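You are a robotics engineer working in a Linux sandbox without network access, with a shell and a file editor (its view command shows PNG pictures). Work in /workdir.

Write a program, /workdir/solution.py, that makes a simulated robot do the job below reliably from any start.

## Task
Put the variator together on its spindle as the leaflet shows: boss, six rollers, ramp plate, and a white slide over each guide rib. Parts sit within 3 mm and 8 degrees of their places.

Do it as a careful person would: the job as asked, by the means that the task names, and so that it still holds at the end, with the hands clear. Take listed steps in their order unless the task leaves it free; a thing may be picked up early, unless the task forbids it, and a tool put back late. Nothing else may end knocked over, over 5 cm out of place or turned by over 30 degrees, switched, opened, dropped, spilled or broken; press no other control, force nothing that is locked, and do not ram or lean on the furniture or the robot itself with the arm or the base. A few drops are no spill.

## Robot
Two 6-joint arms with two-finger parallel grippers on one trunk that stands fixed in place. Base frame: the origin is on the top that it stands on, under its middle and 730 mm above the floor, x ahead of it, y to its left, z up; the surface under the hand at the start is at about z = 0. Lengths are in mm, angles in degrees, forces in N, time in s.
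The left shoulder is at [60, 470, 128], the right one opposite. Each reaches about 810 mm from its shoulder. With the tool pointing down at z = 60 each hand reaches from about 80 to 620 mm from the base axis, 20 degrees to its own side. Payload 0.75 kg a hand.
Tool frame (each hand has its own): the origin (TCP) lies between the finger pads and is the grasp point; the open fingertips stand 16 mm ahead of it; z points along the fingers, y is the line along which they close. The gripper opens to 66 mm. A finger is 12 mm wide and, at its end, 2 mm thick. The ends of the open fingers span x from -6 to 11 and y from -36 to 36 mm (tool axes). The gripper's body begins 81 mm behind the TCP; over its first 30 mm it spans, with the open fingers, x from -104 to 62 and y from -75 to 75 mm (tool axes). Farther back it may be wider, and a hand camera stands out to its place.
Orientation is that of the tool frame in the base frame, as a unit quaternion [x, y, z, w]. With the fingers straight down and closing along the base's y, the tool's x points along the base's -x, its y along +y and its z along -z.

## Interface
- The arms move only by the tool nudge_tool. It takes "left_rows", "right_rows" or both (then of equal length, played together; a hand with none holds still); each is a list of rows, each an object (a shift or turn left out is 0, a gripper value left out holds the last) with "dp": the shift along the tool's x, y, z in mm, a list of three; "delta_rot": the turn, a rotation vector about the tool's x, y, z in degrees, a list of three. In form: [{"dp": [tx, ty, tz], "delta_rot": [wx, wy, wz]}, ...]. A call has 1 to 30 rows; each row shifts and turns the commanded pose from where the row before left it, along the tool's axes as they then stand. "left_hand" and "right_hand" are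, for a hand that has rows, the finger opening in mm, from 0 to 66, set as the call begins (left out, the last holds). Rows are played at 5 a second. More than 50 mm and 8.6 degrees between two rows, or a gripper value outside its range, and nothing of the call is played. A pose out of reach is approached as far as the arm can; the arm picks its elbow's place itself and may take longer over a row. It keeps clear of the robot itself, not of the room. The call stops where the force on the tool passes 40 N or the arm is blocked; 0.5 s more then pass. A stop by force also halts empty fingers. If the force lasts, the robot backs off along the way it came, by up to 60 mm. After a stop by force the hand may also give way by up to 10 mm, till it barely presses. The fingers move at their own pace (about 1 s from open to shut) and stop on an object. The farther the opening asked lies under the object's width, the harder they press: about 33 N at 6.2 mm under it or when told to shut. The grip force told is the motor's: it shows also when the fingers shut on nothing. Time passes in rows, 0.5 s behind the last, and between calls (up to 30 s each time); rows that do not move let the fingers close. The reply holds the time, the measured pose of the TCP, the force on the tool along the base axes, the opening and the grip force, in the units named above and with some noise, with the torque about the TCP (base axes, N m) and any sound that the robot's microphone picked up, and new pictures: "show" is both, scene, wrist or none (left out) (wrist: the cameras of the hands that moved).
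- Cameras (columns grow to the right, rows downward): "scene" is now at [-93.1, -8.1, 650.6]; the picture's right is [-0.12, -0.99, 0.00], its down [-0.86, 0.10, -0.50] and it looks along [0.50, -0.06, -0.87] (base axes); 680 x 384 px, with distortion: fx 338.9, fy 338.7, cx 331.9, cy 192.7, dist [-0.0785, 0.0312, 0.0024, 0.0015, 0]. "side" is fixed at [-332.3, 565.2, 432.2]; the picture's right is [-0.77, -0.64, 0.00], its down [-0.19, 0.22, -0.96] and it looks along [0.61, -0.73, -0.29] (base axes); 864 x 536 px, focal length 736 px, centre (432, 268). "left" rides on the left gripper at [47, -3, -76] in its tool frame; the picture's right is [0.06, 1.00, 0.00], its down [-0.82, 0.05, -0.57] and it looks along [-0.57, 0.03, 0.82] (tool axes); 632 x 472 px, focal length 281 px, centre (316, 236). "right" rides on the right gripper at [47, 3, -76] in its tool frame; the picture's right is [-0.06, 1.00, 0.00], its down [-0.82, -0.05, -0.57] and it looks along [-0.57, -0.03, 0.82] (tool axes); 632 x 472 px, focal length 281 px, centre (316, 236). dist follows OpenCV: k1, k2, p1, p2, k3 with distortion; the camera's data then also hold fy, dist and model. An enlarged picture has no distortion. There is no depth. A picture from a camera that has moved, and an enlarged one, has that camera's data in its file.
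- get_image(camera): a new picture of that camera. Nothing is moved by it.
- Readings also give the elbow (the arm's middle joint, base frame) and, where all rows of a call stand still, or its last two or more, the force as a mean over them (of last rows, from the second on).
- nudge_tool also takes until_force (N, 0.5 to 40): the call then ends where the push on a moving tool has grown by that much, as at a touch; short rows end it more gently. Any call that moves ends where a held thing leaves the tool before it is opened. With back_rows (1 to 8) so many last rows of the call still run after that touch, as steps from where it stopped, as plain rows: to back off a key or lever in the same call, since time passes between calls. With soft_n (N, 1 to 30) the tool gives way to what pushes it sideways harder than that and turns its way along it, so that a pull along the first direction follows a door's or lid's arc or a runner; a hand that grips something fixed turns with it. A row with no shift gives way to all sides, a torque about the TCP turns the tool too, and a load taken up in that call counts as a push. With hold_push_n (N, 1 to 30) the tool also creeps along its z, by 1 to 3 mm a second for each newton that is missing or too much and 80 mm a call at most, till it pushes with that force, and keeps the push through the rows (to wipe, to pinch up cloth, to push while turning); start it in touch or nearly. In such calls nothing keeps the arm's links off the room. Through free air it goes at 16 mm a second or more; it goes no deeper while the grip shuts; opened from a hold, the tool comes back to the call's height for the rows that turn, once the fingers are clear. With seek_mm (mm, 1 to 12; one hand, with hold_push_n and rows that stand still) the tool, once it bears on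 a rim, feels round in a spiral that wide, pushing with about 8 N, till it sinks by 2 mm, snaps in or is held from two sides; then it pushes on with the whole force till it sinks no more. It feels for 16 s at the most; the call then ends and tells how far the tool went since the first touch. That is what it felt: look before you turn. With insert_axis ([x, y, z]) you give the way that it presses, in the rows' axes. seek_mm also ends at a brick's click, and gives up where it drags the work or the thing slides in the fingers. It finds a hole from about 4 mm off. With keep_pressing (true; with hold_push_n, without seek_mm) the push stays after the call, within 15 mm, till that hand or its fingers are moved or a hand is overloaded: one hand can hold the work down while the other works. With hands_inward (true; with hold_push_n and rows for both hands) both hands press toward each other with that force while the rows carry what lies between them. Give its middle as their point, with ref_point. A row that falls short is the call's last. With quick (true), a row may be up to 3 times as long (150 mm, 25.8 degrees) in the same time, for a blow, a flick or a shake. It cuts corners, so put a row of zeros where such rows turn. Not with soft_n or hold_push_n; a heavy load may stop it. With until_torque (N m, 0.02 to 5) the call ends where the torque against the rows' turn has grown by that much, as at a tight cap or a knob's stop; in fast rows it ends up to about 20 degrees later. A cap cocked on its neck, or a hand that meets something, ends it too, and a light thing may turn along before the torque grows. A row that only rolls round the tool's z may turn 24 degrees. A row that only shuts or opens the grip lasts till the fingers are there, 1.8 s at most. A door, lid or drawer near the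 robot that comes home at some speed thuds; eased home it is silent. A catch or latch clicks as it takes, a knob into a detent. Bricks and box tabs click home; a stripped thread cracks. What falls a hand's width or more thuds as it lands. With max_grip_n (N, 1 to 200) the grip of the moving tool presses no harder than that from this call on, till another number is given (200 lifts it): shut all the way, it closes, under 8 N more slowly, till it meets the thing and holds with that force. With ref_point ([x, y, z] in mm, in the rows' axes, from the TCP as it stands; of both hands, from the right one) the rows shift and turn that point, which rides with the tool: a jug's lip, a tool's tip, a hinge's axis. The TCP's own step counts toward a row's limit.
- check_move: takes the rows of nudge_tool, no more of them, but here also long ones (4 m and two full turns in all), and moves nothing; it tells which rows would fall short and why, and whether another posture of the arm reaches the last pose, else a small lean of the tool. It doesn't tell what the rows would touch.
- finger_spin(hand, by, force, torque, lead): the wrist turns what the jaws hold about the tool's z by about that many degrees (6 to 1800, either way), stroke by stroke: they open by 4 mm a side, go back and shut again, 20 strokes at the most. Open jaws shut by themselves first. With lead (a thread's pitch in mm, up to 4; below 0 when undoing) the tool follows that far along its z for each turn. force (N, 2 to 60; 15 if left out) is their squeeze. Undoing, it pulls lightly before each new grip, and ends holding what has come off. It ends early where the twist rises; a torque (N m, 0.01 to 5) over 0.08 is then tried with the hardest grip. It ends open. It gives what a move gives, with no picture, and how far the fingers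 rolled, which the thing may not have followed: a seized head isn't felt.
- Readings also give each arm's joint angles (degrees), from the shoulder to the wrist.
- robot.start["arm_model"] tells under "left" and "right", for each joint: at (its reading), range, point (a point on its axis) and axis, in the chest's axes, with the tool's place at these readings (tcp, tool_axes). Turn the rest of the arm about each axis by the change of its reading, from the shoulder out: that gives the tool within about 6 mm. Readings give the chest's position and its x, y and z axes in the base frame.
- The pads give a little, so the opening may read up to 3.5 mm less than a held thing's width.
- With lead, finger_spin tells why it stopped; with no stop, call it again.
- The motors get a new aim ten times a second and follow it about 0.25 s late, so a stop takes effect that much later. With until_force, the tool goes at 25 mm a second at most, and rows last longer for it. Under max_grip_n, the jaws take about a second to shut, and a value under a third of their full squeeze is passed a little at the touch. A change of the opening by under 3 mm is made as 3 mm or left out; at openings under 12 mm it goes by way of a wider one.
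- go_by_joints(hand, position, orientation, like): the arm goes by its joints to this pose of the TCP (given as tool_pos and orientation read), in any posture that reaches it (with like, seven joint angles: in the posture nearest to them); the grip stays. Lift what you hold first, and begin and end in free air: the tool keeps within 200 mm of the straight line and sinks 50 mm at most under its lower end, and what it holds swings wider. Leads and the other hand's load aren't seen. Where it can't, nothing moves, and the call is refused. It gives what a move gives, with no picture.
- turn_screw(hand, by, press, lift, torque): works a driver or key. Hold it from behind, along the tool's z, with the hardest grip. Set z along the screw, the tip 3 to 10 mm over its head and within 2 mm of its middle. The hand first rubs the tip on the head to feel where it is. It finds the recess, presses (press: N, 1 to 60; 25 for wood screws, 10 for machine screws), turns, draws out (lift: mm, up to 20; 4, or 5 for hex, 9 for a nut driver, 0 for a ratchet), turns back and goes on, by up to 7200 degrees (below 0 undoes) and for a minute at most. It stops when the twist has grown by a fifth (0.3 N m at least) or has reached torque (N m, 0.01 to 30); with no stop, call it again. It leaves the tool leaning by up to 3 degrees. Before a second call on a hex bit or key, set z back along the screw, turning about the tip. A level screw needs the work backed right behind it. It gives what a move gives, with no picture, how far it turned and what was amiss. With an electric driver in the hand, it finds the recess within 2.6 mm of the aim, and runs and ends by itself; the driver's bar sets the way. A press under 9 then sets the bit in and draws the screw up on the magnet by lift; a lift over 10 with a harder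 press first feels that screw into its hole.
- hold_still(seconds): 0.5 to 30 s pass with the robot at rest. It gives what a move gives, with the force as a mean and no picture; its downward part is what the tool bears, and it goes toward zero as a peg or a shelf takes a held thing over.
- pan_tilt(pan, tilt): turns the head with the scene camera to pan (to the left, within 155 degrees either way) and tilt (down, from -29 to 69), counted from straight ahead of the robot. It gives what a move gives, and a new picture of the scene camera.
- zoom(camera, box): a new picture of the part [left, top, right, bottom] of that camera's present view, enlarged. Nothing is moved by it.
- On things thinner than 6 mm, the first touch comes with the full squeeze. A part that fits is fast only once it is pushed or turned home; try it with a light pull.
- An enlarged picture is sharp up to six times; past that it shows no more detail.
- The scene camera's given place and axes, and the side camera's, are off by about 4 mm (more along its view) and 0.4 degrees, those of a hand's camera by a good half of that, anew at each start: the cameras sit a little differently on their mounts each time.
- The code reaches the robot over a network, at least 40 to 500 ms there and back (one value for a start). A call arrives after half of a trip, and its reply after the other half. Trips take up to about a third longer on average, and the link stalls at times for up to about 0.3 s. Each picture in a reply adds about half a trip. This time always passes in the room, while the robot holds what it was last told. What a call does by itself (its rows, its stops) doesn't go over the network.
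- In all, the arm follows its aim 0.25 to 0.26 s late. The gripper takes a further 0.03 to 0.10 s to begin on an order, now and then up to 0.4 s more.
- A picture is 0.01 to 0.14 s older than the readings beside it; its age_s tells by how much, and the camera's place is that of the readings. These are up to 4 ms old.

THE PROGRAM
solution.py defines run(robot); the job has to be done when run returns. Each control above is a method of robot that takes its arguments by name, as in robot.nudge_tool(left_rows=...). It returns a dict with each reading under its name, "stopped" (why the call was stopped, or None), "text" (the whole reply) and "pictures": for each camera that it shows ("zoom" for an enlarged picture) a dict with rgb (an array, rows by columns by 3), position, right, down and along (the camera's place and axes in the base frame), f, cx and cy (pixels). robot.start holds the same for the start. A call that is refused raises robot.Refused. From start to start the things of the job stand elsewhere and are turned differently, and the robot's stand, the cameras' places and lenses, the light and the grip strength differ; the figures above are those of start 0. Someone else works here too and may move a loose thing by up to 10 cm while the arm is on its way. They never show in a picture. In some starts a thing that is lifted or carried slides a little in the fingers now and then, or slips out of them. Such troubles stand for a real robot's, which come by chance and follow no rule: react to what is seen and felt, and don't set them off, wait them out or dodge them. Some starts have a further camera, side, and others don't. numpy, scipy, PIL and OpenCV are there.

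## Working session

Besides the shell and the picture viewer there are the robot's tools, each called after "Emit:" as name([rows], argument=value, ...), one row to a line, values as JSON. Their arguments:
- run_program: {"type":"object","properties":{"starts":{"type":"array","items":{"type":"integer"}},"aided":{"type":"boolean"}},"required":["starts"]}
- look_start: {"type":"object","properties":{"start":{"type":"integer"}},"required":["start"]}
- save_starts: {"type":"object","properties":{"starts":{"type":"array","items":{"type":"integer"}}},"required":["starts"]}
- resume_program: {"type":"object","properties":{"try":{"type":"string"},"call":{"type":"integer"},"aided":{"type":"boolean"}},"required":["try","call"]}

Start 0 reads:
time: 0.0
left_tool_pos: [286.0, 36.9, 243.8]
left_orientation: [0.003, 1.0, 0.008, -0.003]
left_wrist_force: [0.0, 0.4, 0.1]
left_moment: [0.01, -0.02, 0.0]
left_width: 65.9
left_gripper_force: 0.0
left_joint angles: [62.4, 31.0, 0.0, 41.8, 0.0, 108.2, 62.1]
left_elbow: [154.9, 288.0, 355.0]
right_tool_pos: [294.8, -194.8, 307.9]
right_orientation: [-0.004, 1.0, -0.004, -0.004]
right_wrist_force: [0.2, -0.1, -1.1]
right_moment: [0.0, 0.03, 0.02]
right_width: 65.9
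right_gripper_force: 0.0
right_joint angles: [49.5, 3.2, 0.0, 70.7, 0.1, 106.9, 49.1]
right_elbow: [110.2, -412.1, 424.0]
chest position: [0.0, 0.1, 128.0]
chest axes: [[1.0, 0.0004, 0.0], [-0.0004, 1.0, 0.0], [0.0, 0.0, 1.0]]
head pan, tilt: [-6.9, 59.9]
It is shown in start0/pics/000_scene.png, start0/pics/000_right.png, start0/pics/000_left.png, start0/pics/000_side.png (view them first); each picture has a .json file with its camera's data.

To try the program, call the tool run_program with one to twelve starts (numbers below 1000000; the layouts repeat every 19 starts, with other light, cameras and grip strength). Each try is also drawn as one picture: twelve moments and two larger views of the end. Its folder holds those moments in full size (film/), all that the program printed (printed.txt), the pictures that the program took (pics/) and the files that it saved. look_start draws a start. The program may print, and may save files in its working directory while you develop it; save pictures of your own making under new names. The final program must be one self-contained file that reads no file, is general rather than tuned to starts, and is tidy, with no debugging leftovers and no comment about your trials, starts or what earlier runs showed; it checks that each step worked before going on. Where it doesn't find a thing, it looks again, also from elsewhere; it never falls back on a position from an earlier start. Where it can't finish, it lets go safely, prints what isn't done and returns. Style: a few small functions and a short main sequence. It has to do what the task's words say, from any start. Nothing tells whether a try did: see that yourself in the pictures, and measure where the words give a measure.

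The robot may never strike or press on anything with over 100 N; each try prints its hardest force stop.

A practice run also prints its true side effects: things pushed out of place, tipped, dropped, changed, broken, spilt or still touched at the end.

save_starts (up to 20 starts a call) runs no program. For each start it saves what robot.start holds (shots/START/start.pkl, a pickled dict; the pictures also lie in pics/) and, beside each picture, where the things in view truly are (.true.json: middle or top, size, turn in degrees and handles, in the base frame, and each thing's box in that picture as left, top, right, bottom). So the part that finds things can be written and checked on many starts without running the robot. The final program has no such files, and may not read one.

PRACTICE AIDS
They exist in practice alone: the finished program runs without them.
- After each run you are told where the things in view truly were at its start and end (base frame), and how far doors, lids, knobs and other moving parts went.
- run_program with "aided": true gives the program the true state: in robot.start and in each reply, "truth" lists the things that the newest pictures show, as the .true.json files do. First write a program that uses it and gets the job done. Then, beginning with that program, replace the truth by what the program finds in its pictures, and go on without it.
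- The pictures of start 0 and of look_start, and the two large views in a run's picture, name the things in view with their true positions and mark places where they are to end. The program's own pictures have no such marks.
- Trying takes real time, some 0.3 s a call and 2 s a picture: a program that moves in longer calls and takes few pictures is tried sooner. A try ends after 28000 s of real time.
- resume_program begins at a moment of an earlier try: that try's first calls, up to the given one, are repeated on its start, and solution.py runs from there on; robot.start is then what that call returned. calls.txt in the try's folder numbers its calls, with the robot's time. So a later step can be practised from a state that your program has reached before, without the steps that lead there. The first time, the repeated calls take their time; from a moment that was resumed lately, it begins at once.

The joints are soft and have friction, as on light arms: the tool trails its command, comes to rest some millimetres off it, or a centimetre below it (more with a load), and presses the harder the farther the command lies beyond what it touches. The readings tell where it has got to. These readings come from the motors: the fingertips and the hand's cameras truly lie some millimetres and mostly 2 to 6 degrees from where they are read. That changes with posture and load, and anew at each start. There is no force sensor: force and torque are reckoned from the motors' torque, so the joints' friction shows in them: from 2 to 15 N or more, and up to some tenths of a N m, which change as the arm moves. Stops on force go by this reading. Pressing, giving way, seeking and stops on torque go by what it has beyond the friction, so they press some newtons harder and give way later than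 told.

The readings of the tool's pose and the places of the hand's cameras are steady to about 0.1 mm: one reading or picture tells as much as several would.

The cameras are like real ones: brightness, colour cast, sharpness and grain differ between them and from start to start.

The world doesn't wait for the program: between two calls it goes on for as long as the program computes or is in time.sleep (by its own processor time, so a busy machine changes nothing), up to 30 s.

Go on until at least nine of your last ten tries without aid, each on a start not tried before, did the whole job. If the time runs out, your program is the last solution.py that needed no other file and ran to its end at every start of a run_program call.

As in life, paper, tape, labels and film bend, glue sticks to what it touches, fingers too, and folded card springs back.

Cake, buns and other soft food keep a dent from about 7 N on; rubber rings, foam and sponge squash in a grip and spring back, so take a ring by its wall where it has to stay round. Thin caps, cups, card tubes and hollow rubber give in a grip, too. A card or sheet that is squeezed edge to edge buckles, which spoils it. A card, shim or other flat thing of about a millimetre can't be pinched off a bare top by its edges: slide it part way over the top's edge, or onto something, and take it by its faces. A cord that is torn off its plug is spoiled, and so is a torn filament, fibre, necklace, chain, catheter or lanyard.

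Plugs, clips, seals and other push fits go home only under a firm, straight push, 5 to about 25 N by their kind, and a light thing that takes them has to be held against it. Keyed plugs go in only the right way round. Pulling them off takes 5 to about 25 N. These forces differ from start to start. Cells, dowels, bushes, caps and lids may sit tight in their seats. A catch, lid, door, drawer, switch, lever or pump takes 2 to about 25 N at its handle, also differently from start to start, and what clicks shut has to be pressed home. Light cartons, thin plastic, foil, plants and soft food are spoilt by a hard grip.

```bash
cd /workdir; ls -laR . | head -60; cat start0/pics/*.json; nproc; free -g; python3 -V
```

```text
.:
total 16
drwxr-xr-x  4 agent agent 4096 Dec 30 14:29 .
drwxr-xr-x 22 root  root  4096 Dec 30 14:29 ..
drwxr-xr-x  2 agent agent 4096 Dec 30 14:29 pics
drwxr-xr-x  3 agent agent 4096 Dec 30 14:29 start0

./pics:
total 8
drwxr-xr-x 2 agent agent 4096 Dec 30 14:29 .
drwxr-xr-x 4 agent agent 4096 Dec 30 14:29 ..

./start0:
total 12
drwxr-xr-x 3 agent agent 4096 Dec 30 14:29 .
drwxr-xr-x 4 agent agent 4096 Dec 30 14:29 ..
drwxr-xr-x 2 agent agent 4096 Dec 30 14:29 pics

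./start0/pics:
total 1864
drwxr-xr-x 2 agent agent   4096 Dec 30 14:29 .
drwxr-xr-x 3 agent agent   4096 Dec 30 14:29 ..
-rw-r--r-- 1 agent agent    193 Jan  1  1970 000_left.json
-rw-r--r-- 1 agent agent 444356 Jan  1  1970 000_left.png
-rw-r--r-- 1 agent agent    197 Jan  1  1970 000_right.json
-rw-r--r-- 1 agent agent 389787 Jan  1  1970 000_right.png
-rw-r--r-- 1 agent agent    272 Jan  1  1970 000_scene.json
-rw-r--r-- 1 agent agent 399728 Jan  1  1970 000_scene.png
-rw-r--r-- 1 agent agent    196 Jan  1  1970 000_side.json
-rw-r--r-- 1 agent agent 639917 Jan  1  1970 000_side.png
{"position": [239.5, 33.0, 320.2], "right": [-0.0556, 0.9983, 0.0177], "down": [0.8205, 0.0356, 0.5706], "along": [0.569, 0.0463, -0.8211], "f": 281.2, "cx": 316.0, "cy": 236.0, "age_s": 0.023}{"position": [249.5, -191.5, 383.7], "right": [0.0529, 0.9985, -0.0071], "down": [0.8213, -0.0394, 0.5691], "along": [0.568, -0.0359, -0.8222], "f": 281.2, "cx": 316.0, "cy": 236.0, "age_s": 0.039}{"position": [-93.1, -8.1, 650.6], "right": [-0.1193, -0.9929, 0.0], "down": [-0.859, 0.1032, -0.5014], "along": [0.4978, -0.0598, -0.8652], "f": 338.9, "cx": 331.9, "cy": 192.7, "fy": 338.7, "dist": [-0.0785, 0.0312, 0.0024, 0.0015, 0], "model": "radial", "age_s": 0.019}{"position": [-332.3, 565.2, 432.2], "right": [-0.7661, -0.6427, 0.0], "down": [-0.1885, 0.2247, -0.956], "along": [0.6145, -0.7324, -0.2933], "f": 736.3, "cx": 432.0, "cy": 268.0, "age_s": 0.023}2
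               total        used        free      shared  buff/cache   available
Mem:               3           0           3           0           0           3
Swap:              0           0           0
Python 3.13.15
```

View /workdir/start0/pics/000_scene.png

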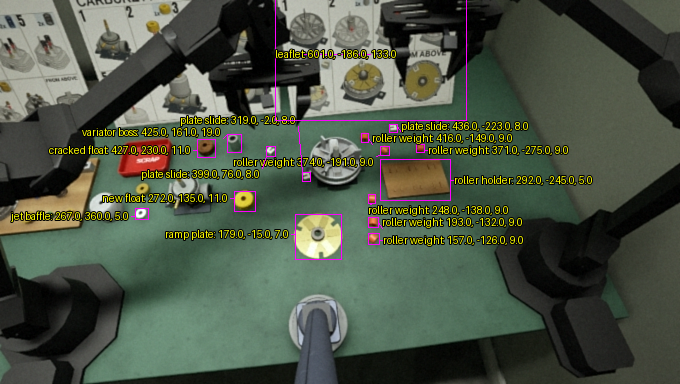

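View /workdir/start0/pics/000_right.png

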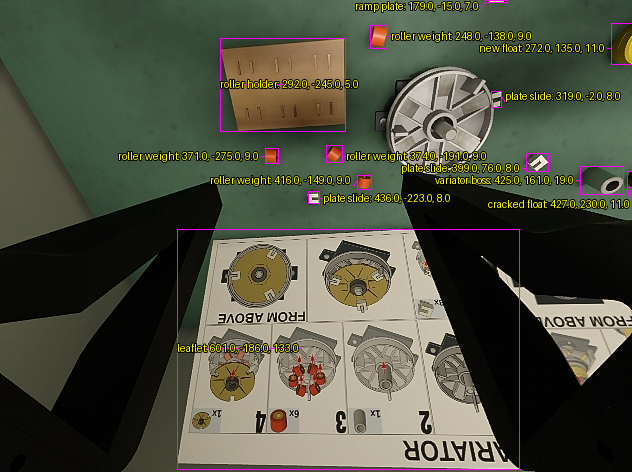

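View /workdir/start0/pics/000_left.png

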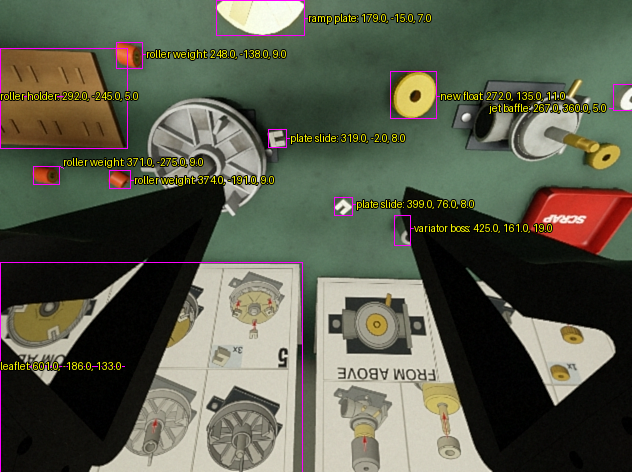

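View /workdir/start0/pics/000_side.png

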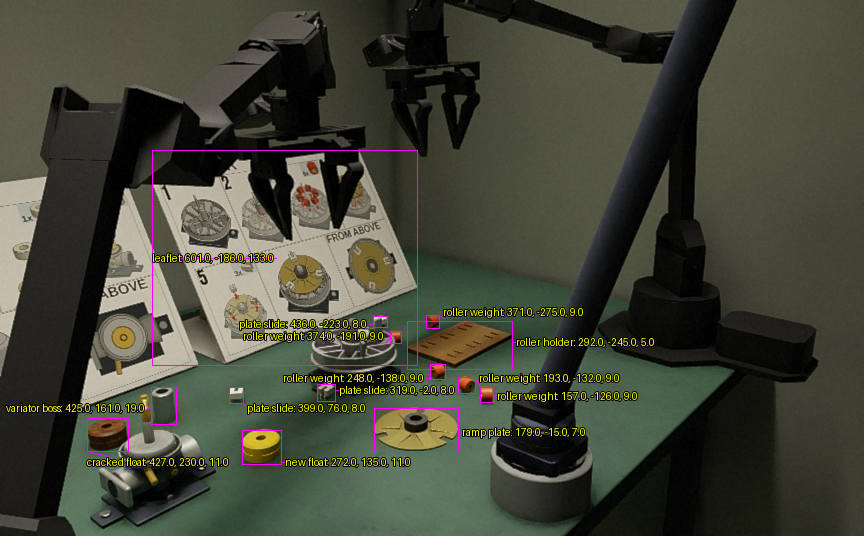

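Emit:
save_starts(starts=[0,1,2,3,4,5,6,7,8,9,10,11,12,13,14,15,16,17,18])

```text
shots/0: start.pkl, pics/000_scene.true.json, pics/000_right.true.json, pics/000_left.true.json, pics/000_side.true.json
shots/1: start.pkl, pics/000_scene.true.json, pics/000_right.true.json, pics/000_left.true.json, pics/000_side.true.json
shots/2: start.pkl, pics/000_scene.true.json, pics/000_right.true.json, pics/000_left.true.json, pics/000_side.true.json
shots/3: start.pkl, pics/000_scene.true.json, pics/000_right.true.json, pics/000_left.true.json, pics/000_side.true.json
shots/4: start.pkl, pics/000_scene.true.json, pics/000_right.true.json, pics/000_left.true.json, pics/000_side.true.json
shots/5: start.pkl, pics/000_scene.true.json, pics/000_right.true.json, pics/000_left.true.json, pics/000_side.true.json
shots/6: start.pkl, pics/000_scene.true.json, pics/000_right.true.json, pics/000_left.true.json, pics/000_side.true.json
shots/7: start.pkl, pics/000_scene.true.json, pics/000_right.true.json, pics/000_left.true.json, pics/000_side.true.json
shots/8: start.pkl, pics/000_scene.true.json, pics/000_right.true.json, pics/000_left.true.json, pics/000_side.true.json
shots/9: start.pkl, pics/000_scene.true.json, pics/000_right.true.json, pics/000_left.true.json, pics/000_side.true.json
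shots/10: start.pkl, pics/000_scene.true.json, pics/000_right.true.json, pics/000_left.true.json, pics/000_side.true.json
shots/11: start.pkl, pics/000_scene.true.json, pics/000_right.true.json, pics/000_left.true.json, pics/000_side.true.json
shots/12: start.pkl, pics/000_scene.true.json, pics/000_right.true.json, pics/000_left.true.json, pics/000_side.true.json
shots/13: start.pkl, pics/000_scene.true.json, pics/000_right.true.json, pics/000_left.true.json, pics/000_side.true.json
shots/14: start.pkl, pics/000_scene.true.json, pics/000_right.true.json, pics/000_left.true.json, pics/000_side.true.json
shots/15: start.pkl, pics/000_scene.true.json, pics/000_right.true.json, pics/000_left.true.json, pics/000_side.true.json
shots/16: start.pkl, pics/000_scene.true.json, pics/000_right.true.json, pics/000_left.true.json, pics/000_side.true.json
shots/17: start.pkl, pics/000_scene.true.json, pics/000_right.true.json, pics/000_left.true.json, pics/000_side.true.json
shots/18: start.pkl, pics/000_scene.true.json, pics/000_right.true.json, pics/000_left.true.json, pics/000_side.true.json
```

```bash
cd /workdir; ls -R shots | head -40; cat shots/0/pics/*scene.true.json; pip list 2>/dev/null
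```

```text
shots:
0
1
10
11
12
13
14
15
16
17
18
2
3
4
5
6
7
8
9

shots/0:
pics
start.pkl

shots/0/pics:
000_left.json
000_left.png
000_left.true.json
000_right.json
000_right.png
000_right.true.json
000_scene.json
000_scene.png
000_scene.true.json
000_side.json
000_side.png
000_side.true.json

shots/1:
{"time_s": 0.0, "things": [{"name": "variator boss", "centre": [425.0, 161.0, 19.0], "size": [24.0, 24.0, 38.0], "yaw": 76.0, "tilt": 0, "foot_top_z": [0.0, 38.0], "box": [227, 134, 241, 152]}, {"name": "ramp plate", "centre": [179.0, -15.0, 7.0], "size": [98.0, 98.0, 14.0], "yaw": 63.0, "tilt": 0, "foot_top_z": [0.0, 15.0], "box": [295, 214, 341, 259]}, {"name": "roller weight", "centre": [157.0, -126.0, 9.0], "size": [18.0, 14.0, 18.0], "yaw": 132.0, "tilt": 8, "foot_top_z": [-1.0, 19.0], "box": [368, 233, 379, 244]}, {"name": "roller weight", "centre": [374.0, -191.0, 9.0], "size": [18.0, 14.0, 18.0], "yaw": -39.0, "tilt": 8, "foot_top_z": [-1.0, 19.0], "box": [380, 146, 389, 155]}, {"name": "roller weight", "centre": [371.0, -275.0, 9.0], "size": [18.0, 14.0, 18.0], "yaw": -8.0, "tilt": 8, "foot_top_z": [-1.0, 19.0], "box": [416, 144, 424, 152]}, {"name": "roller weight", "centre": [248.0, -138.0, 9.0], "size": [18.0, 14.0, 18.0], "yaw": -14.0, "tilt": 8, "foot_top_z": [-1.0, 19.0], "box": [368, 194, 375, 203]}, {"name": "roller weight", "centre": [416.0, -149.0, 9.0], "size": [18.0, 14.0, 18.0], "yaw": -101.0, "tilt": 8, "foot_top_z": [-1.0, 19.0], "box": [361, 133, 368, 142]}, {"name": "roller weight", "centre": [193.0, -132.0, 9.0], "size": [18.0, 14.0, 18.0], "yaw": -103.0, "tilt": 8, "foot_top_z": [-1.0, 19.0], "box": [368, 217, 378, 227]}, {"name": "plate slide", "centre": [436.0, -223.0, 8.0], "size": [15.0, 16.0, 15.0], "yaw": 89.0, "tilt": 0, "foot_top_z":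 [0.0, 15.0], "box": [389, 124, 397, 132]}, {"name": "plate slide", "centre": [399.0, 76.0, 8.0], "size": [15.0, 16.0, 15.0], "yaw": -41.0, "tilt": 0, "foot_top_z": [0.0, 15.0], "box": [266, 146, 275, 156]}, {"name": "plate slide", "centre": [319.0, -2.0, 8.0], "size": [15.0, 16.0, 15.0], "yaw": 101.0, "tilt": 0, "foot_top_z": [0.0, 15.0], "box": [302, 172, 310, 181]}, {"name": "new float", "centre": [272.0, 135.0, 11.0], "size": [40.0, 40.0, 21.0], "yaw": -90.0, "tilt": 0, "foot_top_z": [0.0, 21.0], "box": [234, 191, 255, 211]}, {"name": "roller holder", "centre": [292.0, -245.0, 5.0], "size": [140.0, 90.0, 11.0], "yaw": -90.0, "tilt": 0, "foot_top_z": [0.0, 11.0], "box": [380, 159, 450, 200]}, {"name": "cracked float", "centre": [427.0, 230.0, 11.0], "size": [40.0, 40.0, 21.0], "yaw": -90.0, "tilt": 0, "foot_top_z": [0.0, 21.0], "box": [197, 139, 215, 157]}, {"name": "leaflet", "centre": [601.0, -186.0, 133.0], "size": [420.0, 193.0, 265.0], "yaw": -88.0, "tilt": 0, "foot_top_z": [0.0, 265.0], "box": [275, -9, 466, 120]}, {"name": "jet baffle", "centre": [267.0, 360.0, 5.0], "size": [23.0, 22.0, 10.0], "yaw": -90.0, "tilt": 0, "foot_top_z": [0.0, 11.0], "box": [135, 208, 148, 219]}]}
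```

```bash
cd /workdir; python3 - <<'E'
import pickle, numpy as np, json
s=pickle.load(open('shots/0/start.pkl','rb'))
for k,v in s.items():
    if k=='pictures':
        for c,p in v.items(): print(c,{a:(b if a!='rgb' else b.shape) for a,b in p.items()})
    else: print(k,':',v)
import cv2,scipy,PIL; print(cv2.__version__,scipy.__version__,np.__version__)
for i in range(19):
    T={}
    for c in ['scene','left','right','side']:
        try: t=json.load(open(f'shots/{i}/pics/000_{c}.true.json'))['things']
        except: continue
        for x in t: T[(x['name'],tuple(x['centre']))]=x
    print('---',i)
    print('; '.join(f"{x['name']} {[int(a) for a in x['centre']]} y{x['yaw']:.0f} t{x['tilt']}" for x in T.values()))
E
python3 -c "import matplotlib" ; python3 -c "import torch"; python3 -c "import mujoco"; python3 -c "import sklearn"; python3 -c "import numba"; which gcc g++
```

```text
stopped : None
text : time: 0.0
left_tool_pos: [286.0, 36.9, 243.8]
left_orientation: [0.003, 1.0, 0.008, -0.003]
left_wrist_force: [0.0, 0.4, 0.1]
left_moment: [0.01, -0.02, 0.0]
left_width: 65.9
left_gripper_force: 0.0
left_joint angles: [62.4, 31.0, 0.0, 41.8, 0.0, 108.2, 62.1]
left_elbow: [154.9, 288.0, 355.0]
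right_tool_pos: [294.8, -194.8, 307.9]
right_orientation: [-0.004, 1.0, -0.004, -0.004]
right_wrist_force: [0.2, -0.1, -1.1]
right_moment: [0.0, 0.03, 0.02]
right_width: 65.9
right_gripper_force: 0.0
right_joint angles: [49.5, 3.2, 0.0, 70.7, 0.1, 106.9, 49.1]
right_elbow: [110.2, -412.1, 424.0]
chest position: [0.0, 0.1, 128.0]
chest axes: [[1.0, 0.0004, 0.0], [-0.0004, 1.0, 0.0], [0.0, 0.0, 1.0]]
head pan, tilt: [-6.9, 59.9]
time : 0.0
left_tool_pos : [286.0, 36.9, 243.8]
left_orientation : [0.003, 1.0, 0.008, -0.003]
left_wrist_force : [0.0, 0.4, 0.1]
left_moment : [0.01, -0.02, 0.0]
left_width : 65.9
left_gripper_force : 0.0
left_joint angles : [62.4, 31.0, 0.0, 41.8, 0.0, 108.2, 62.1]
left_elbow : [154.9, 288.0, 355.0]
right_tool_pos : [294.8, -194.8, 307.9]
right_orientation : [-0.004, 1.0, -0.004, -0.004]
right_wrist_force : [0.2, -0.1, -1.1]
right_moment : [0.0, 0.03, 0.02]
right_width : 65.9
right_gripper_force : 0.0
right_joint angles : [49.5, 3.2, 0.0, 70.7, 0.1, 106.9, 49.1]
right_elbow : [110.2, -412.1, 424.0]
chest position : [0.0, 0.1, 128.0]
chest axes : [[1.0, 0.0004, 0.0], [-0.0004, 1.0, 0.0], [0.0, 0.0, 1.0]]
head pan, tilt : [-6.9, 59.9]
scene {'position': array([-93.1,  -8.1, 650.6]), 'right': array([-0.1193, -0.9929,  0.    ]), 'down': array([-0.859 ,  0.1032, -0.5014]), 'along': array([ 0.4978, -0.0598, -0.8652]), 'f': 338.9, 'cx': 331.9, 'cy': 192.7, 'fy': 338.7, 'dist': array([-0.0785,  0.0312,  0.0024,  0.0015,  0.    ]), 'model': 'radial', 'age_s': 0.019, 'rgb': (384, 680, 3)}
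right {'position': array([ 249.5, -191.5,  383.7]), 'right': array([ 0.0529,  0.9985, -0.0071]), 'down': array([ 0.8213, -0.0394,  0.5691]), 'along': array([ 0.568 , -0.0359, -0.8222]), 'f': 281.2, 'cx': 316.0, 'cy': 236.0, 'age_s': 0.039, 'rgb': (472, 632, 3)}
left {'position': array([239.5,  33. , 320.2]), 'right': array([-0.0556,  0.9983,  0.0177]), 'down': array([0.8205, 0.0356, 0.5706]), 'along': array([ 0.569 ,  0.0463, -0.8211]), 'f': 281.2, 'cx': 316.0, 'cy': 236.0, 'age_s': 0.023, 'rgb': (472, 632, 3)}
side {'position': array([-332.3,  565.2,  432.2]), 'right': array([-0.7661, -0.6427,  0.    ]), 'down': array([-0.1885,  0.2247, -0.956 ]), 'along': array([ 0.6145, -0.7324, -0.2933]), 'f': 736.3, 'cx': 432.0, 'cy': 268.0, 'age_s': 0.023, 'rgb': (536, 864, 3)}
arm_model : {'left': {'at': [62.44, 30.97, 0.0, 41.79, 0.02, 108.25, 62.12], 'range': [[-175.0, 175.0], [-104.0, 70.0], [0.0, 0.0], [2.0, 178.0], [-175.0, 175.0], [-105.0, 126.0], [-175.0, 175.0]], 'point': [[60.0, 470.0, -48.0], [60.0, 470.0, 0.0], [60.0, 470.0, 0.0], [155.0, 287.9, 226.6], [243.4, 118.5, 285.9], [287.6, 33.8, 315.5], [286.7, 35.5, 210.8]], 'axis': [[0.0, 0.0, -1.0], [0.8866, 0.4626, 0.0], [0.0, 0.0, 0.0], [0.8866, 0.4626, 0.0], [-0.4419, 0.8467, -0.2963], [0.8866, 0.4625, -0.0004], [0.0085, -0.0155, 0.9998]], 'slides': [False, False, False, False, False, False, False], 'tcp': [286.0, 36.9, 115.8], 'tool_axes': [[-1.0, 0.005, 0.0078], [0.0051, 0.9999, 0.0154], [-0.0077, 0.0155, -0.9999]]}, 'right': {'at': [49.46, 3.2, 0.0, 70.67, 0.12, 106.87, 49.1], 'range': [[-175.0, 175.0], [-104.0, 70.0], [0.0, 0.0], [2.0, 178.0], [-175.0, 175.0], [-105.0, 126.0], [-175.0, 175.0]], 'point': [[60.0, -470.0, -48.0], [60.0, -470.0, 0.0], [60.0, -470.0, 0.0], [109.5, -412.1, 296.2], [234.4, -266.1, 351.8],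 [296.8, -193.1, 379.6], [295.8, -194.0, 274.9]], 'axis': [[0.0, 0.0, 1.0], [-0.76, 0.6499, 0.0], [0.0, 0.0, 0.0], [-0.76, 0.6499, 0.0], [0.6243, 0.7301, 0.2779], [-0.7604, 0.6495, 0.002], [-0.0099, -0.0085, -0.9999]], 'slides': [False, False, False, False, False, False, False], 'tcp': [294.9, -194.8, 179.9], 'tool_axes': [[-0.9999, -0.0061, 0.0091], [-0.0062, 0.9999, -0.0085], [-0.0091, -0.0085, -0.9999]]}}
4.12.0 1.16.1 2.3.5
--- 0
variator boss [425, 161, 19] y76 t0; ramp plate [179, -15, 7] y63 t0; roller weight [157, -126, 9] y132 t8; roller weight [374, -191, 9] y-39 t8; roller weight [371, -275, 9] y-8 t8; roller weight [248, -138, 9] y-14 t8; roller weight [416, -149, 9] y-101 t8; roller weight [193, -132, 9] y-103 t8; plate slide [436, -223, 8] y89 t0; plate slide [399, 76, 8] y-41 t0; plate slide [319, -2, 8] y101 t0; new float [272, 135, 11] y-90 t0; roller holder [292, -245, 5] y-90 t0; cracked float [427, 230, 11] y-90 t0; leaflet [601, -186, 133] y-88 t0; jet baffle [267, 360, 5] y-90 t0
--- 1
variator boss [444, 33, 19] y123 t0; ramp plate [429, -413, 7] y-131 t0; roller weight [321, -430, 9] y3 t8; roller weight [205, -337, 17] y92 t8; roller weight [259, -221, 17] y106 t45; roller weight [398, -297, 7] y-143 t90; roller weight [437, -181, 9] y-141 t8; roller weight [272, -59, 9] y-64 t8; plate slide [181, -70, 8] y-23 t0; plate slide [231, -150, 8] y34 t0; plate slide [438, -59, 8] y-151 t0; rocker carrier [395, 482, 21] y-90 t0; float bowl [282, 380, 22] y-90 t0; scrap tray [412, 320, 12] y-90 t0; lapped cylinder head [340, 666, 76] y-90 t0; roller holder [245, -285, 5] y-91 t0
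--- 2
variator boss [374, -209, 19] y41 t0; ramp plate [174, -210, 7] y-173 t0; roller weight [264, -23, 9] y132 t8; roller weight [232, 56, 9] y81 t8; roller weight [428, -70, 9] y94 t8; roller weight [432, -153, 9] y136 t8; roller weight [425, -20, 9] y-75 t8; roller weight [390, -281, 9] y129 t8; plate slide [439, 28, 8] y-155 t0; plate slide [367, 57, 8] y-116 t0; plate slide [330, 58, 8] y-40 t0; new float [272, 135, 11] y-90 t0; roller holder [292, -245, 5] y-90 t0; cracked float [427, 230, 11] y-90 t0; leaflet [614, -214, 133] y-89 t0; bowl nut [327, 365, 7] y-90 t0
--- 3
variator boss [115, -166, 19] y86 t0; ramp plate [404, -287, 7] y-84 t0; roller weight [460, -125, 9] y24 t8; roller weight [421, -111, 9] y-12 t8; roller weight [319, 43, 9] y-28 t8; roller weight [254, -18, 9] y1 t8; roller weight [188, -164, 9] y73 t8; roller weight [425, -30, 9] y-103 t8; plate slide [371, -180, 8] y-67 t0; plate slide [478, -193, 8] y-162 t0; plate slide [376, 61, 8] y25 t0; new float [272, 135, 11] y-90 t0; roller holder [292, -245, 5] y-90 t0; cracked float [427, 230, 11] y-90 t0; leaflet [621, 260, 133] y-90 t0; bowl nut [327, 365, 7] y-90 t0
--- 4
variator boss [226, 56, 19] y77 t0; ramp plate [419, -219, 7] y-9 t0; roller weight [261, -20, 9] y-49 t8; roller weight [445, 6, 9] y50 t8; roller weight [422, -115, 9] y135 t8; roller weight [383, -140, 9] y178 t8; roller weight [450, -49, 9] y-17 t8; roller weight [162, -374, 9] y-105 t8; plate slide [159, -52, 8] y-19 t0; plate slide [154, -116, 8] y-130 t0; plate slide [377, 143, 8] y7 t0; new float [272, 135, 11] y-90 t0; roller holder [292, -245, 5] y-90 t0; cracked float [427, 230, 11] y-90 t0; bowl nut [327, 365, 7] y-90 t0; leaflet [619, -245, 133] y-90 t0
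--- 5
variator boss [243, 24, 19] y25 t0; ramp plate [373, -273, 7] y-10 t0; roller weight [170, -125, 9] y168 t8; roller weight [175, -338, 9] y-138 t8; roller weight [259, -290, 17] y96 t13; roller weight [320, -337, 9] y150 t142; roller weight [200, -81, 9] y41 t8; roller weight [376, -90, 9] y-37 t8; plate slide [165, -186, 8] y-137 t0; plate slide [293, 89, 8] y99 t0; plate slide [359, -155, 8] y18 t0; float bowl [232, 430, 22] y-90 t0; rocker carrier [345, 532, 21] y-90 t0; roller holder [242, -245, 5] y-90 t0; bowl nut [277, 365, 7] y-90 t0; scrap tray [362, 370, 12] y-90 t0
--- 6
variator boss [139, -248, 19] y-97 t0; ramp plate [371, -290, 7] y11 t0; roller weight [131, -308, 9] y-127 t8; roller weight [358, 98, 9] y132 t8; roller weight [327, -152, 9] y35 t8; roller weight [325, 55, 9] y70 t8; roller weight [161, -119, 9] y-51 t8; roller weight [347, 3, 9] y50 t8; plate slide [276, 40, 8] y176 t0; plate slide [311, 192, 8] y-161 t0; plate slide [372, -124, 8] y-46 t0; rocker carrier [345, 532, 21] y-90 t0; scrap tray [362, 370, 12] y-90 t0; float bowl [232, 430, 22] y-90 t0; bowl nut [277, 365, 7] y-90 t0; jet baffle [217, 360, 5] y-90 t0
--- 7
variator boss [236, 80, 19] y-171 t0; ramp plate [381, -54, 7] y92 t0; roller weight [340, -378, 9] y-13 t8; roller weight [380, -173, 7] y144 t90; roller weight [131, -79, 9] y131 t8; roller weight [428, -184, 9] y23 t8; roller weight [363, -191, 7] y-94 t90; roller weight [29, -230, 9] y166 t8; plate slide [83, -174, 8] y131 t0; plate slide [165, -214, 8] y47 t0; plate slide [170, -79, 8] y-22 t0; float bowl [232, 430, 22] y-90 t0; rocker carrier [345, 532, 21] y-90 t0; bowl nut [277, 365, 7] y-90 t0; scrap tray [362, 370, 12] y-90 t0; jet baffle [217, 360, 5] y-90 t0
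--- 8
variator boss [209, -87, 19] y-76 t0; ramp plate [424, -298, 7] y136 t0; roller weight [417, -90, 9] y-117 t8; roller weight [402, 46, 9] y102 t8; roller weight [227, -28, 9] y132 t8; roller weight [460, -114, 9] y-178 t8; roller weight [459, -64, 9] y150 t8; roller weight [163, -164, 9] y48 t8; plate slide [402, -163, 8] y-16 t0; plate slide [327, 106, 8] y-123 t0; plate slide [343, 53, 8] y145 t0; roller holder [292, -245, 5] y-90 t0; new float [272, 135, 11] y-90 t0; cracked float [427, 230, 11] y-90 t0; leaflet [620, -215, 133] y-87 t0; leaflet [621, 260, 133] y-90 t0
--- 9
variator boss [243, 62, 19] y-86 t0; ramp plate [449, -220, 7] y-83 t0; roller weight [181, -334, 9] y-74 t8; roller weight [237, -12, 9] y-24 t8; roller weight [343, -356, 9] y108 t8; roller weight [166, -196, 9] y-24 t8; roller weight [336, 88, 9] y0 t8; roller weight [503, -300, 9] y-3 t8; plate slide [444, 43, 8] y18 t0; plate slide [446, 6, 8] y-58 t0; plate slide [221, -149, 8] y-100 t0; new float [272, 135, 11] y-90 t0; roller holder [292, -245, 5] y-90 t0; cracked float [427, 230, 11] y-90 t0; leaflet [631, -202, 133] y-89 t0; jet baffle [267, 360, 5] y-90 t0
--- 10
variator boss [180, -128, 19] y-97 t0; ramp plate [441, -357, 7] y107 t0; roller weight [322, 31, 9] y-162 t8; roller weight [482, -162, 9] y-14 t8; roller weight [480, 15, 9] y100 t8; roller weight [240, 8, 9] y-124 t8; roller weight [181, 51, 9] y45 t8; roller weight [487, -71, 9] y-17 t8; plate slide [205, -89, 8] y-119 t0; plate slide [439, -37, 8] y-3 t0; plate slide [407, -26, 8] y90 t0; new float [272, 135, 11] y-90 t0; roller holder [292, -245, 5] y-90 t0; cracked float [427, 230, 11] y-90 t0; leaflet [621, -190, 133] y-90 t0; jet baffle [267, 360, 5] y-90 t0
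--- 11
variator boss [396, 4, 19] y52 t0; ramp plate [438, -277, 7] y103 t0; roller weight [196, 102, 9] y-82 t8; roller weight [413, -137, 9] y-129 t8; roller weight [482, -57, 9] y138 t8; roller weight [148, -104, 9] y112 t8; roller weight [213, 41, 9] y-108 t8; roller weight [455, -146, 9] y-100 t8; plate slide [455, 101, 8] y175 t0; plate slide [406, 116, 8] y-2 t0; plate slide [268, 7, 8] y170 t0; new float [272, 135, 11] y-90 t0; roller holder [292, -245, 5] y-90 t0; cracked float [427, 230, 11] y-90 t0; bowl nut [327, 365, 7] y-90 t0; jet baffle [267, 360, 5] y-90 t0
--- 12
variator boss [407, -94, 19] y-109 t0; ramp plate [386, -246, 7] y103 t0; roller weight [336, 28, 9] y78 t8; roller weight [358, -401, 7] y-167 t90; roller weight [213, -82, 9] y-73 t8; roller weight [366, -150, 9] y139 t8; roller weight [113, 25, 9] y-162 t8; roller weight [117, -327, 9] y-67 t8; plate slide [327, 123, 8] y-161 t0; plate slide [136, -242, 8] y136 t0; plate slide [172, -52, 8] y171 t0; new float [222, 135, 11] y-90 t0; cracked float [377, 230, 11] y-90 t0; roller holder [242, -245, 5] y-90 t0; leaflet [567, -237, 133] y-91 t0; leaflet [571, 260, 133] y-90 t0
--- 13
variator boss [173, -60, 19] y-11 t0; ramp plate [429, -201, 7] y175 t0; roller weight [99, -218, 9] y178 t8; roller weight [182, -243, 9] y-39 t8; roller weight [230, -119, 9] y157 t8; roller weight [123, -24, 9] y150 t8; roller weight [457, -70, 7] y-146 t90; roller weight [265, -361, 9] y-2 t8; plate slide [446, -308, 8] y46 t0; plate slide [181, 31, 8] y116 t0; plate slide [407, -20, 8] y-40 t0; new float [272, 135, 11] y-90 t0; roller holder [292, -245, 5] y-90 t0; cracked float [427, 230, 11] y-90 t0; leaflet [618, -216, 133] y-93 t0; jet baffle [267, 360, 5] y-90 t0
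--- 14
variator boss [481, -5, 19] y138 t0; ramp plate [442, -362, 7] y-23 t0; roller weight [149, -87, 9] y-76 t8; roller weight [446, -53, 9] y177 t8; roller weight [183, 54, 9] y-78 t8; roller weight [350, 10, 7] y158 t90; roller weight [381, -259, 9] y164 t8; roller weight [106, -135, 9] y-108 t8; plate slide [194, -115, 8] y-79 t0; plate slide [473, -128, 8] y54 t0; plate slide [390, -199, 8] y3 t0; new float [272, 135, 11] y-90 t0; leaflet [629, -253, 133] y-91 t0; roller holder [292, -245, 5] y-90 t0; cracked float [427, 230, 11] y-90 t0; jet baffle [267, 360, 5] y-90 t0
--- 15
variator boss [270, -1, 19] y-39 t0; ramp plate [430, -195, 7] y124 t0; roller weight [240, -115, 9] y-32 t8; roller weight [371, -393, 9] y96 t8; roller weight [121, -231, 9] y99 t8; roller weight [158, -37, 9] y-118 t8; roller weight [414, 49, 9] y92 t8; roller weight [461, 88, 9] y63 t8; plate slide [453, 125, 8] y-58 t0; plate slide [494, -38, 8] y15 t0; plate slide [215, -44, 8] y-128 t0; new float [272, 135, 11] y-90 t0; cracked float [427, 230, 11] y-90 t0; roller holder [292, -245, 5] y-90 t0; bowl nut [327, 365, 7] y-90 t0; jet baffle [267, 360, 5] y-90 t0
--- 16
variator boss [133, -99, 19] y-156 t0; ramp plate [413, -234, 7] y-91 t0; roller weight [425, -32, 9] y-14 t8; roller weight [472, -66, 9] y92 t8; roller weight [255, -120, 9] y-156 t8; roller weight [247, -350, 9] y154 t8; roller weight [420, -349, 9] y-55 t8; roller weight [208, -157, 9] y75 t8; plate slide [361, 70, 8] y67 t0; plate slide [434, 7, 8] y-139 t0; plate slide [206, -21, 8] y28 t0; roller holder [292, -245, 5] y-90 t0; new float [272, 135, 11] y-90 t0; cracked float [427, 230, 11] y-90 t0; leaflet [612, -218, 133] y-86 t0; leaflet [621, 260, 133] y-90 t0
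--- 17
variator boss [235, -176, 19] y-171 t0; ramp plate [426, -279, 7] y-162 t0; roller weight [486, -35, 9] y-95 t8; roller weight [304, 3, 9] y-129 t8; roller weight [387, -58, 9] y135 t8; roller weight [424, 19, 9] y83 t8; roller weight [170, -147, 9] y51 t8; roller weight [160, -367, 9] y168 t8; plate slide [172, -213, 8] y132 t0; plate slide [272, -41, 8] y-72 t0; plate slide [321, 72, 8] y119 t0; new float [272, 85, 11] y-90 t0; roller holder [292, -295, 5] y-90 t0; cracked float [427, 180, 11] y-90 t0; leaflet [621, -240, 133] y-90 t0; jet baffle [267, 310, 5] y-90 t0
--- 18
variator boss [457, 25, 19] y141 t0; ramp plate [443, -335, 7] y-171 t0; roller weight [323, 58, 9] y136 t8; roller weight [219, 28, 9] y-65 t8; roller weight [212, -99, 9] y27 t8; roller weight [483, -118, 9] y169 t8; roller weight [407, -189, 9] y39 t8; roller weight [178, -219, 9] y-179 t8; plate slide [154, -125, 8] y86 t0; plate slide [280, 10, 8] y27 t0; plate slide [394, 95, 8] y66 t0; roller holder [292, -245, 5] y-90 t0; new float [272, 135, 11] y-90 t0; leaflet [619, -198, 133] y-92 t0; cracked float [427, 230, 11] y-90 t0; jet baffle [267, 360, 5] y-90 t0Traceback (most recent call last):
  File "<string>", line 1, in <module>
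    import matplotlib
ModuleNotFoundError: No module named 'matplotlib'
Traceback (most recent call last):
  File "<string>", line 1, in <module>
    import torch
ModuleNotFoundError: No module named 'torch'
Traceback (most recent call last):
  File "<string>", line 1, in <module>
    import sklearn
ModuleNotFoundError: No module named 'sklearn'
Traceback (most recent call last):
  File "<string>", line 1, in <module>
    import numba
ModuleNotFoundError: No module named 'numba'
which: no gcc in (/usr/local/sbin:/usr/local/bin:/usr/sbin:/usr/bin:/sbin:/bin)
which: no g++ in (/usr/local/sbin:/usr/local/bin:/usr/sbin:/usr/bin:/sbin:/bin)
```

```bash
cd /workdir; mkdir -p v; python3 - <<'E'
import pickle, numpy as np, cv2
ims=[]
for i in range(19):
    s=pickle.load(open(f'shots/{i}/start.pkl','rb'))
    im=s['pictures']['scene']['rgb'][:,:,::-1].copy()
    cv2.putText(im,str(i),(10,370),0,1,(0,255,255),2)
    ims.append(im)
ims.append(ims[0]*0)
for k in range(0,20,6):
    sub=ims[k:k+6]
    while len(sub)<6: sub.append(ims[0]*0)
    cv2.imwrite(f'v/sc{k}.png',np.vstack([np.hstack(sub[j:j+2]) for j in (0,2,4)]))
E
```

```text
(no output)
```

View /workdir/v/sc0.png

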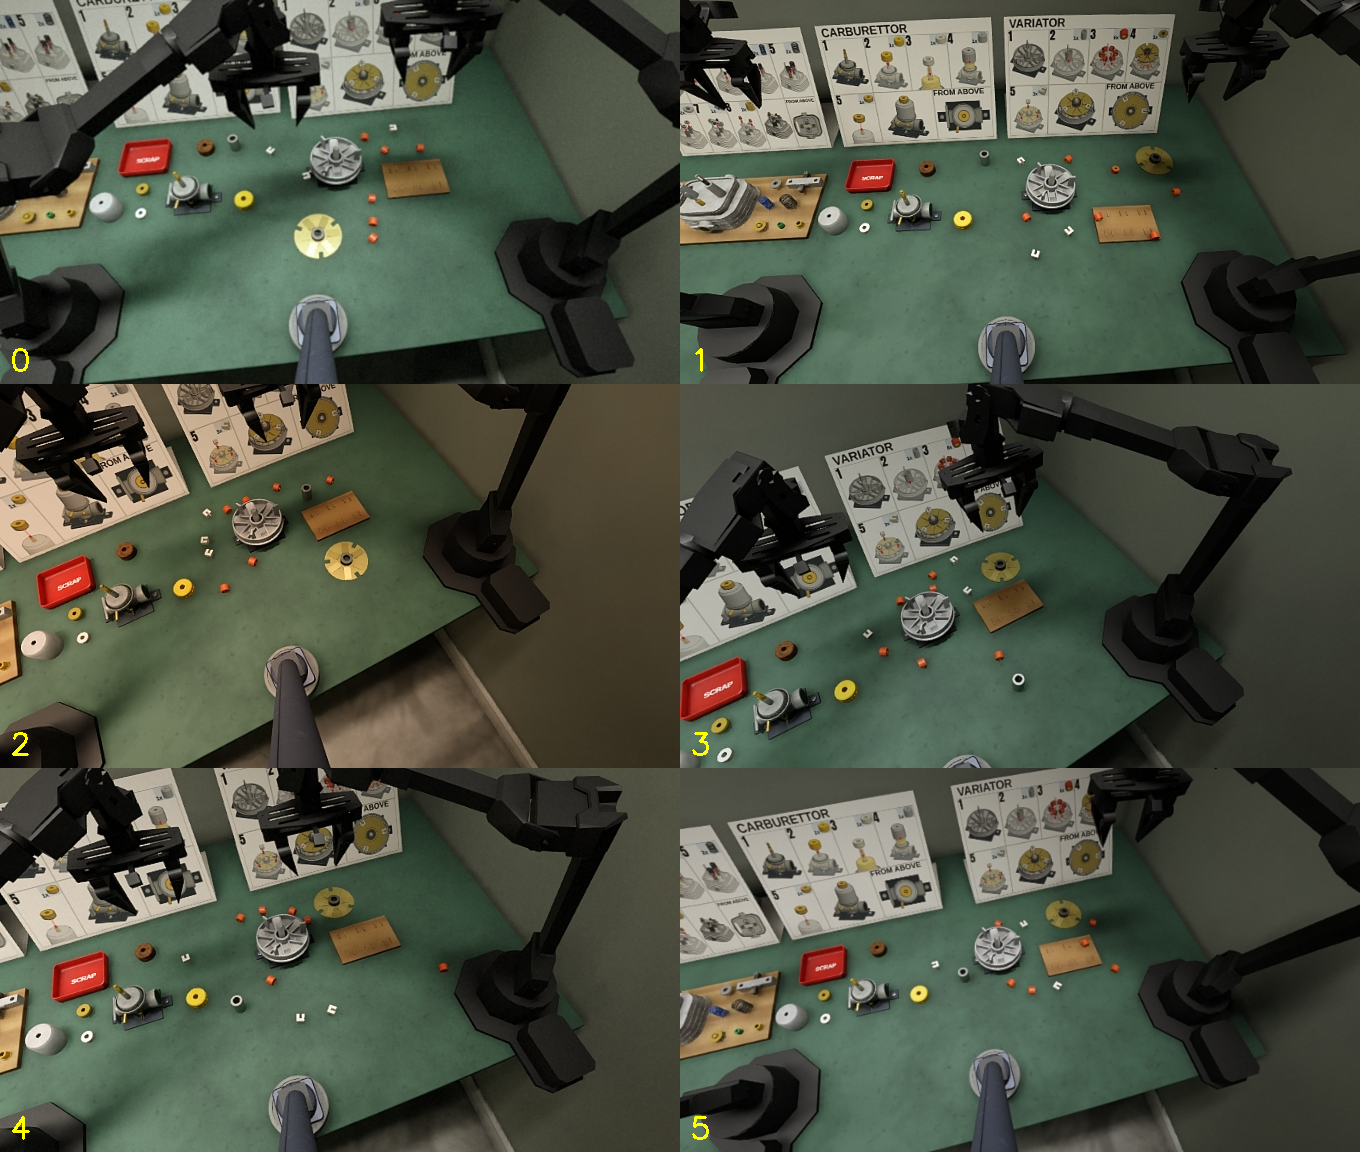

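View /workdir/v/sc6.png

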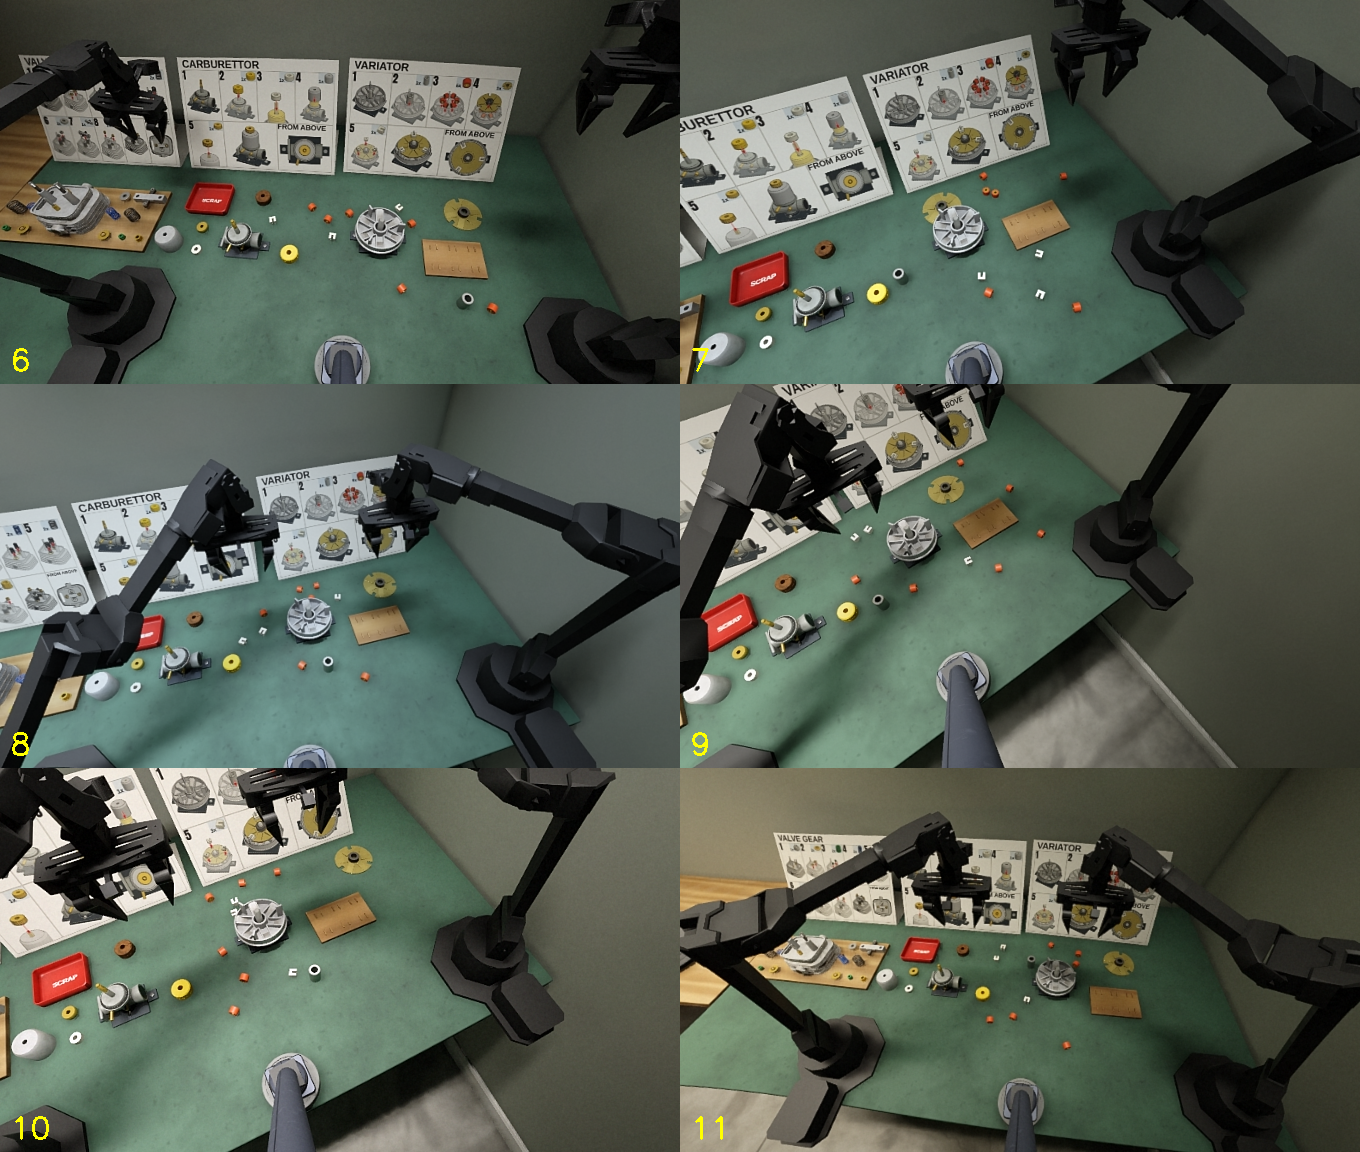

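View /workdir/v/sc12.png

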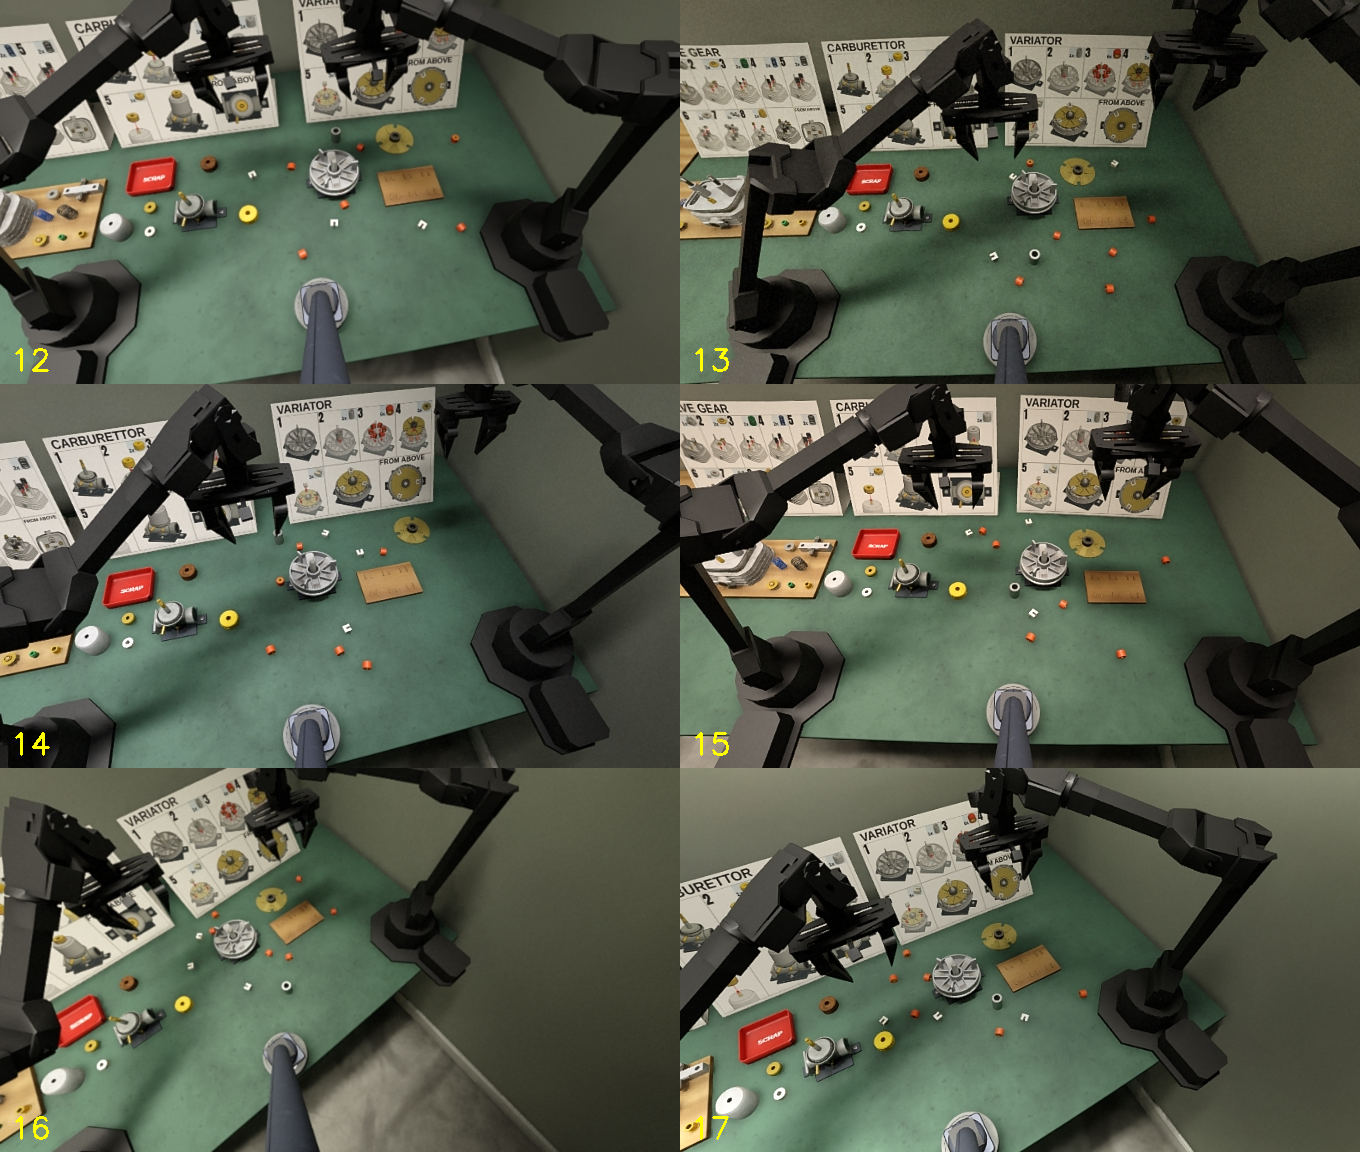

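```bash
cd /workdir; cat > solution.py <<'E'
import numpy as np
def run(robot):
    def z(c,b):
        r=robot.zoom(camera=c,box=b); p=r['pictures']['zoom']; print(b,{k:(v if k!='rgb' else v.shape) for k,v in p.items()}, r['time'] if 'time' in r else r.keys())
    z('scene',[320,10,500,140])
    z('scene',[322,25,412,90])
    z('scene',[405,25,500,90])
    z('scene',[322,80,412,140])
    z('scene',[400,80,490,140])
    z('scene',[335,155,405,220])
    z('scene',[440,135,510,185])
    z('scene',[335,215,405,265])
    z('scene',[405,195,495,250])
    z('scene',[290,140,360,185])
    r=robot.get_image(camera='right'); print(r['text'])
E
```

```text
(no output)
```

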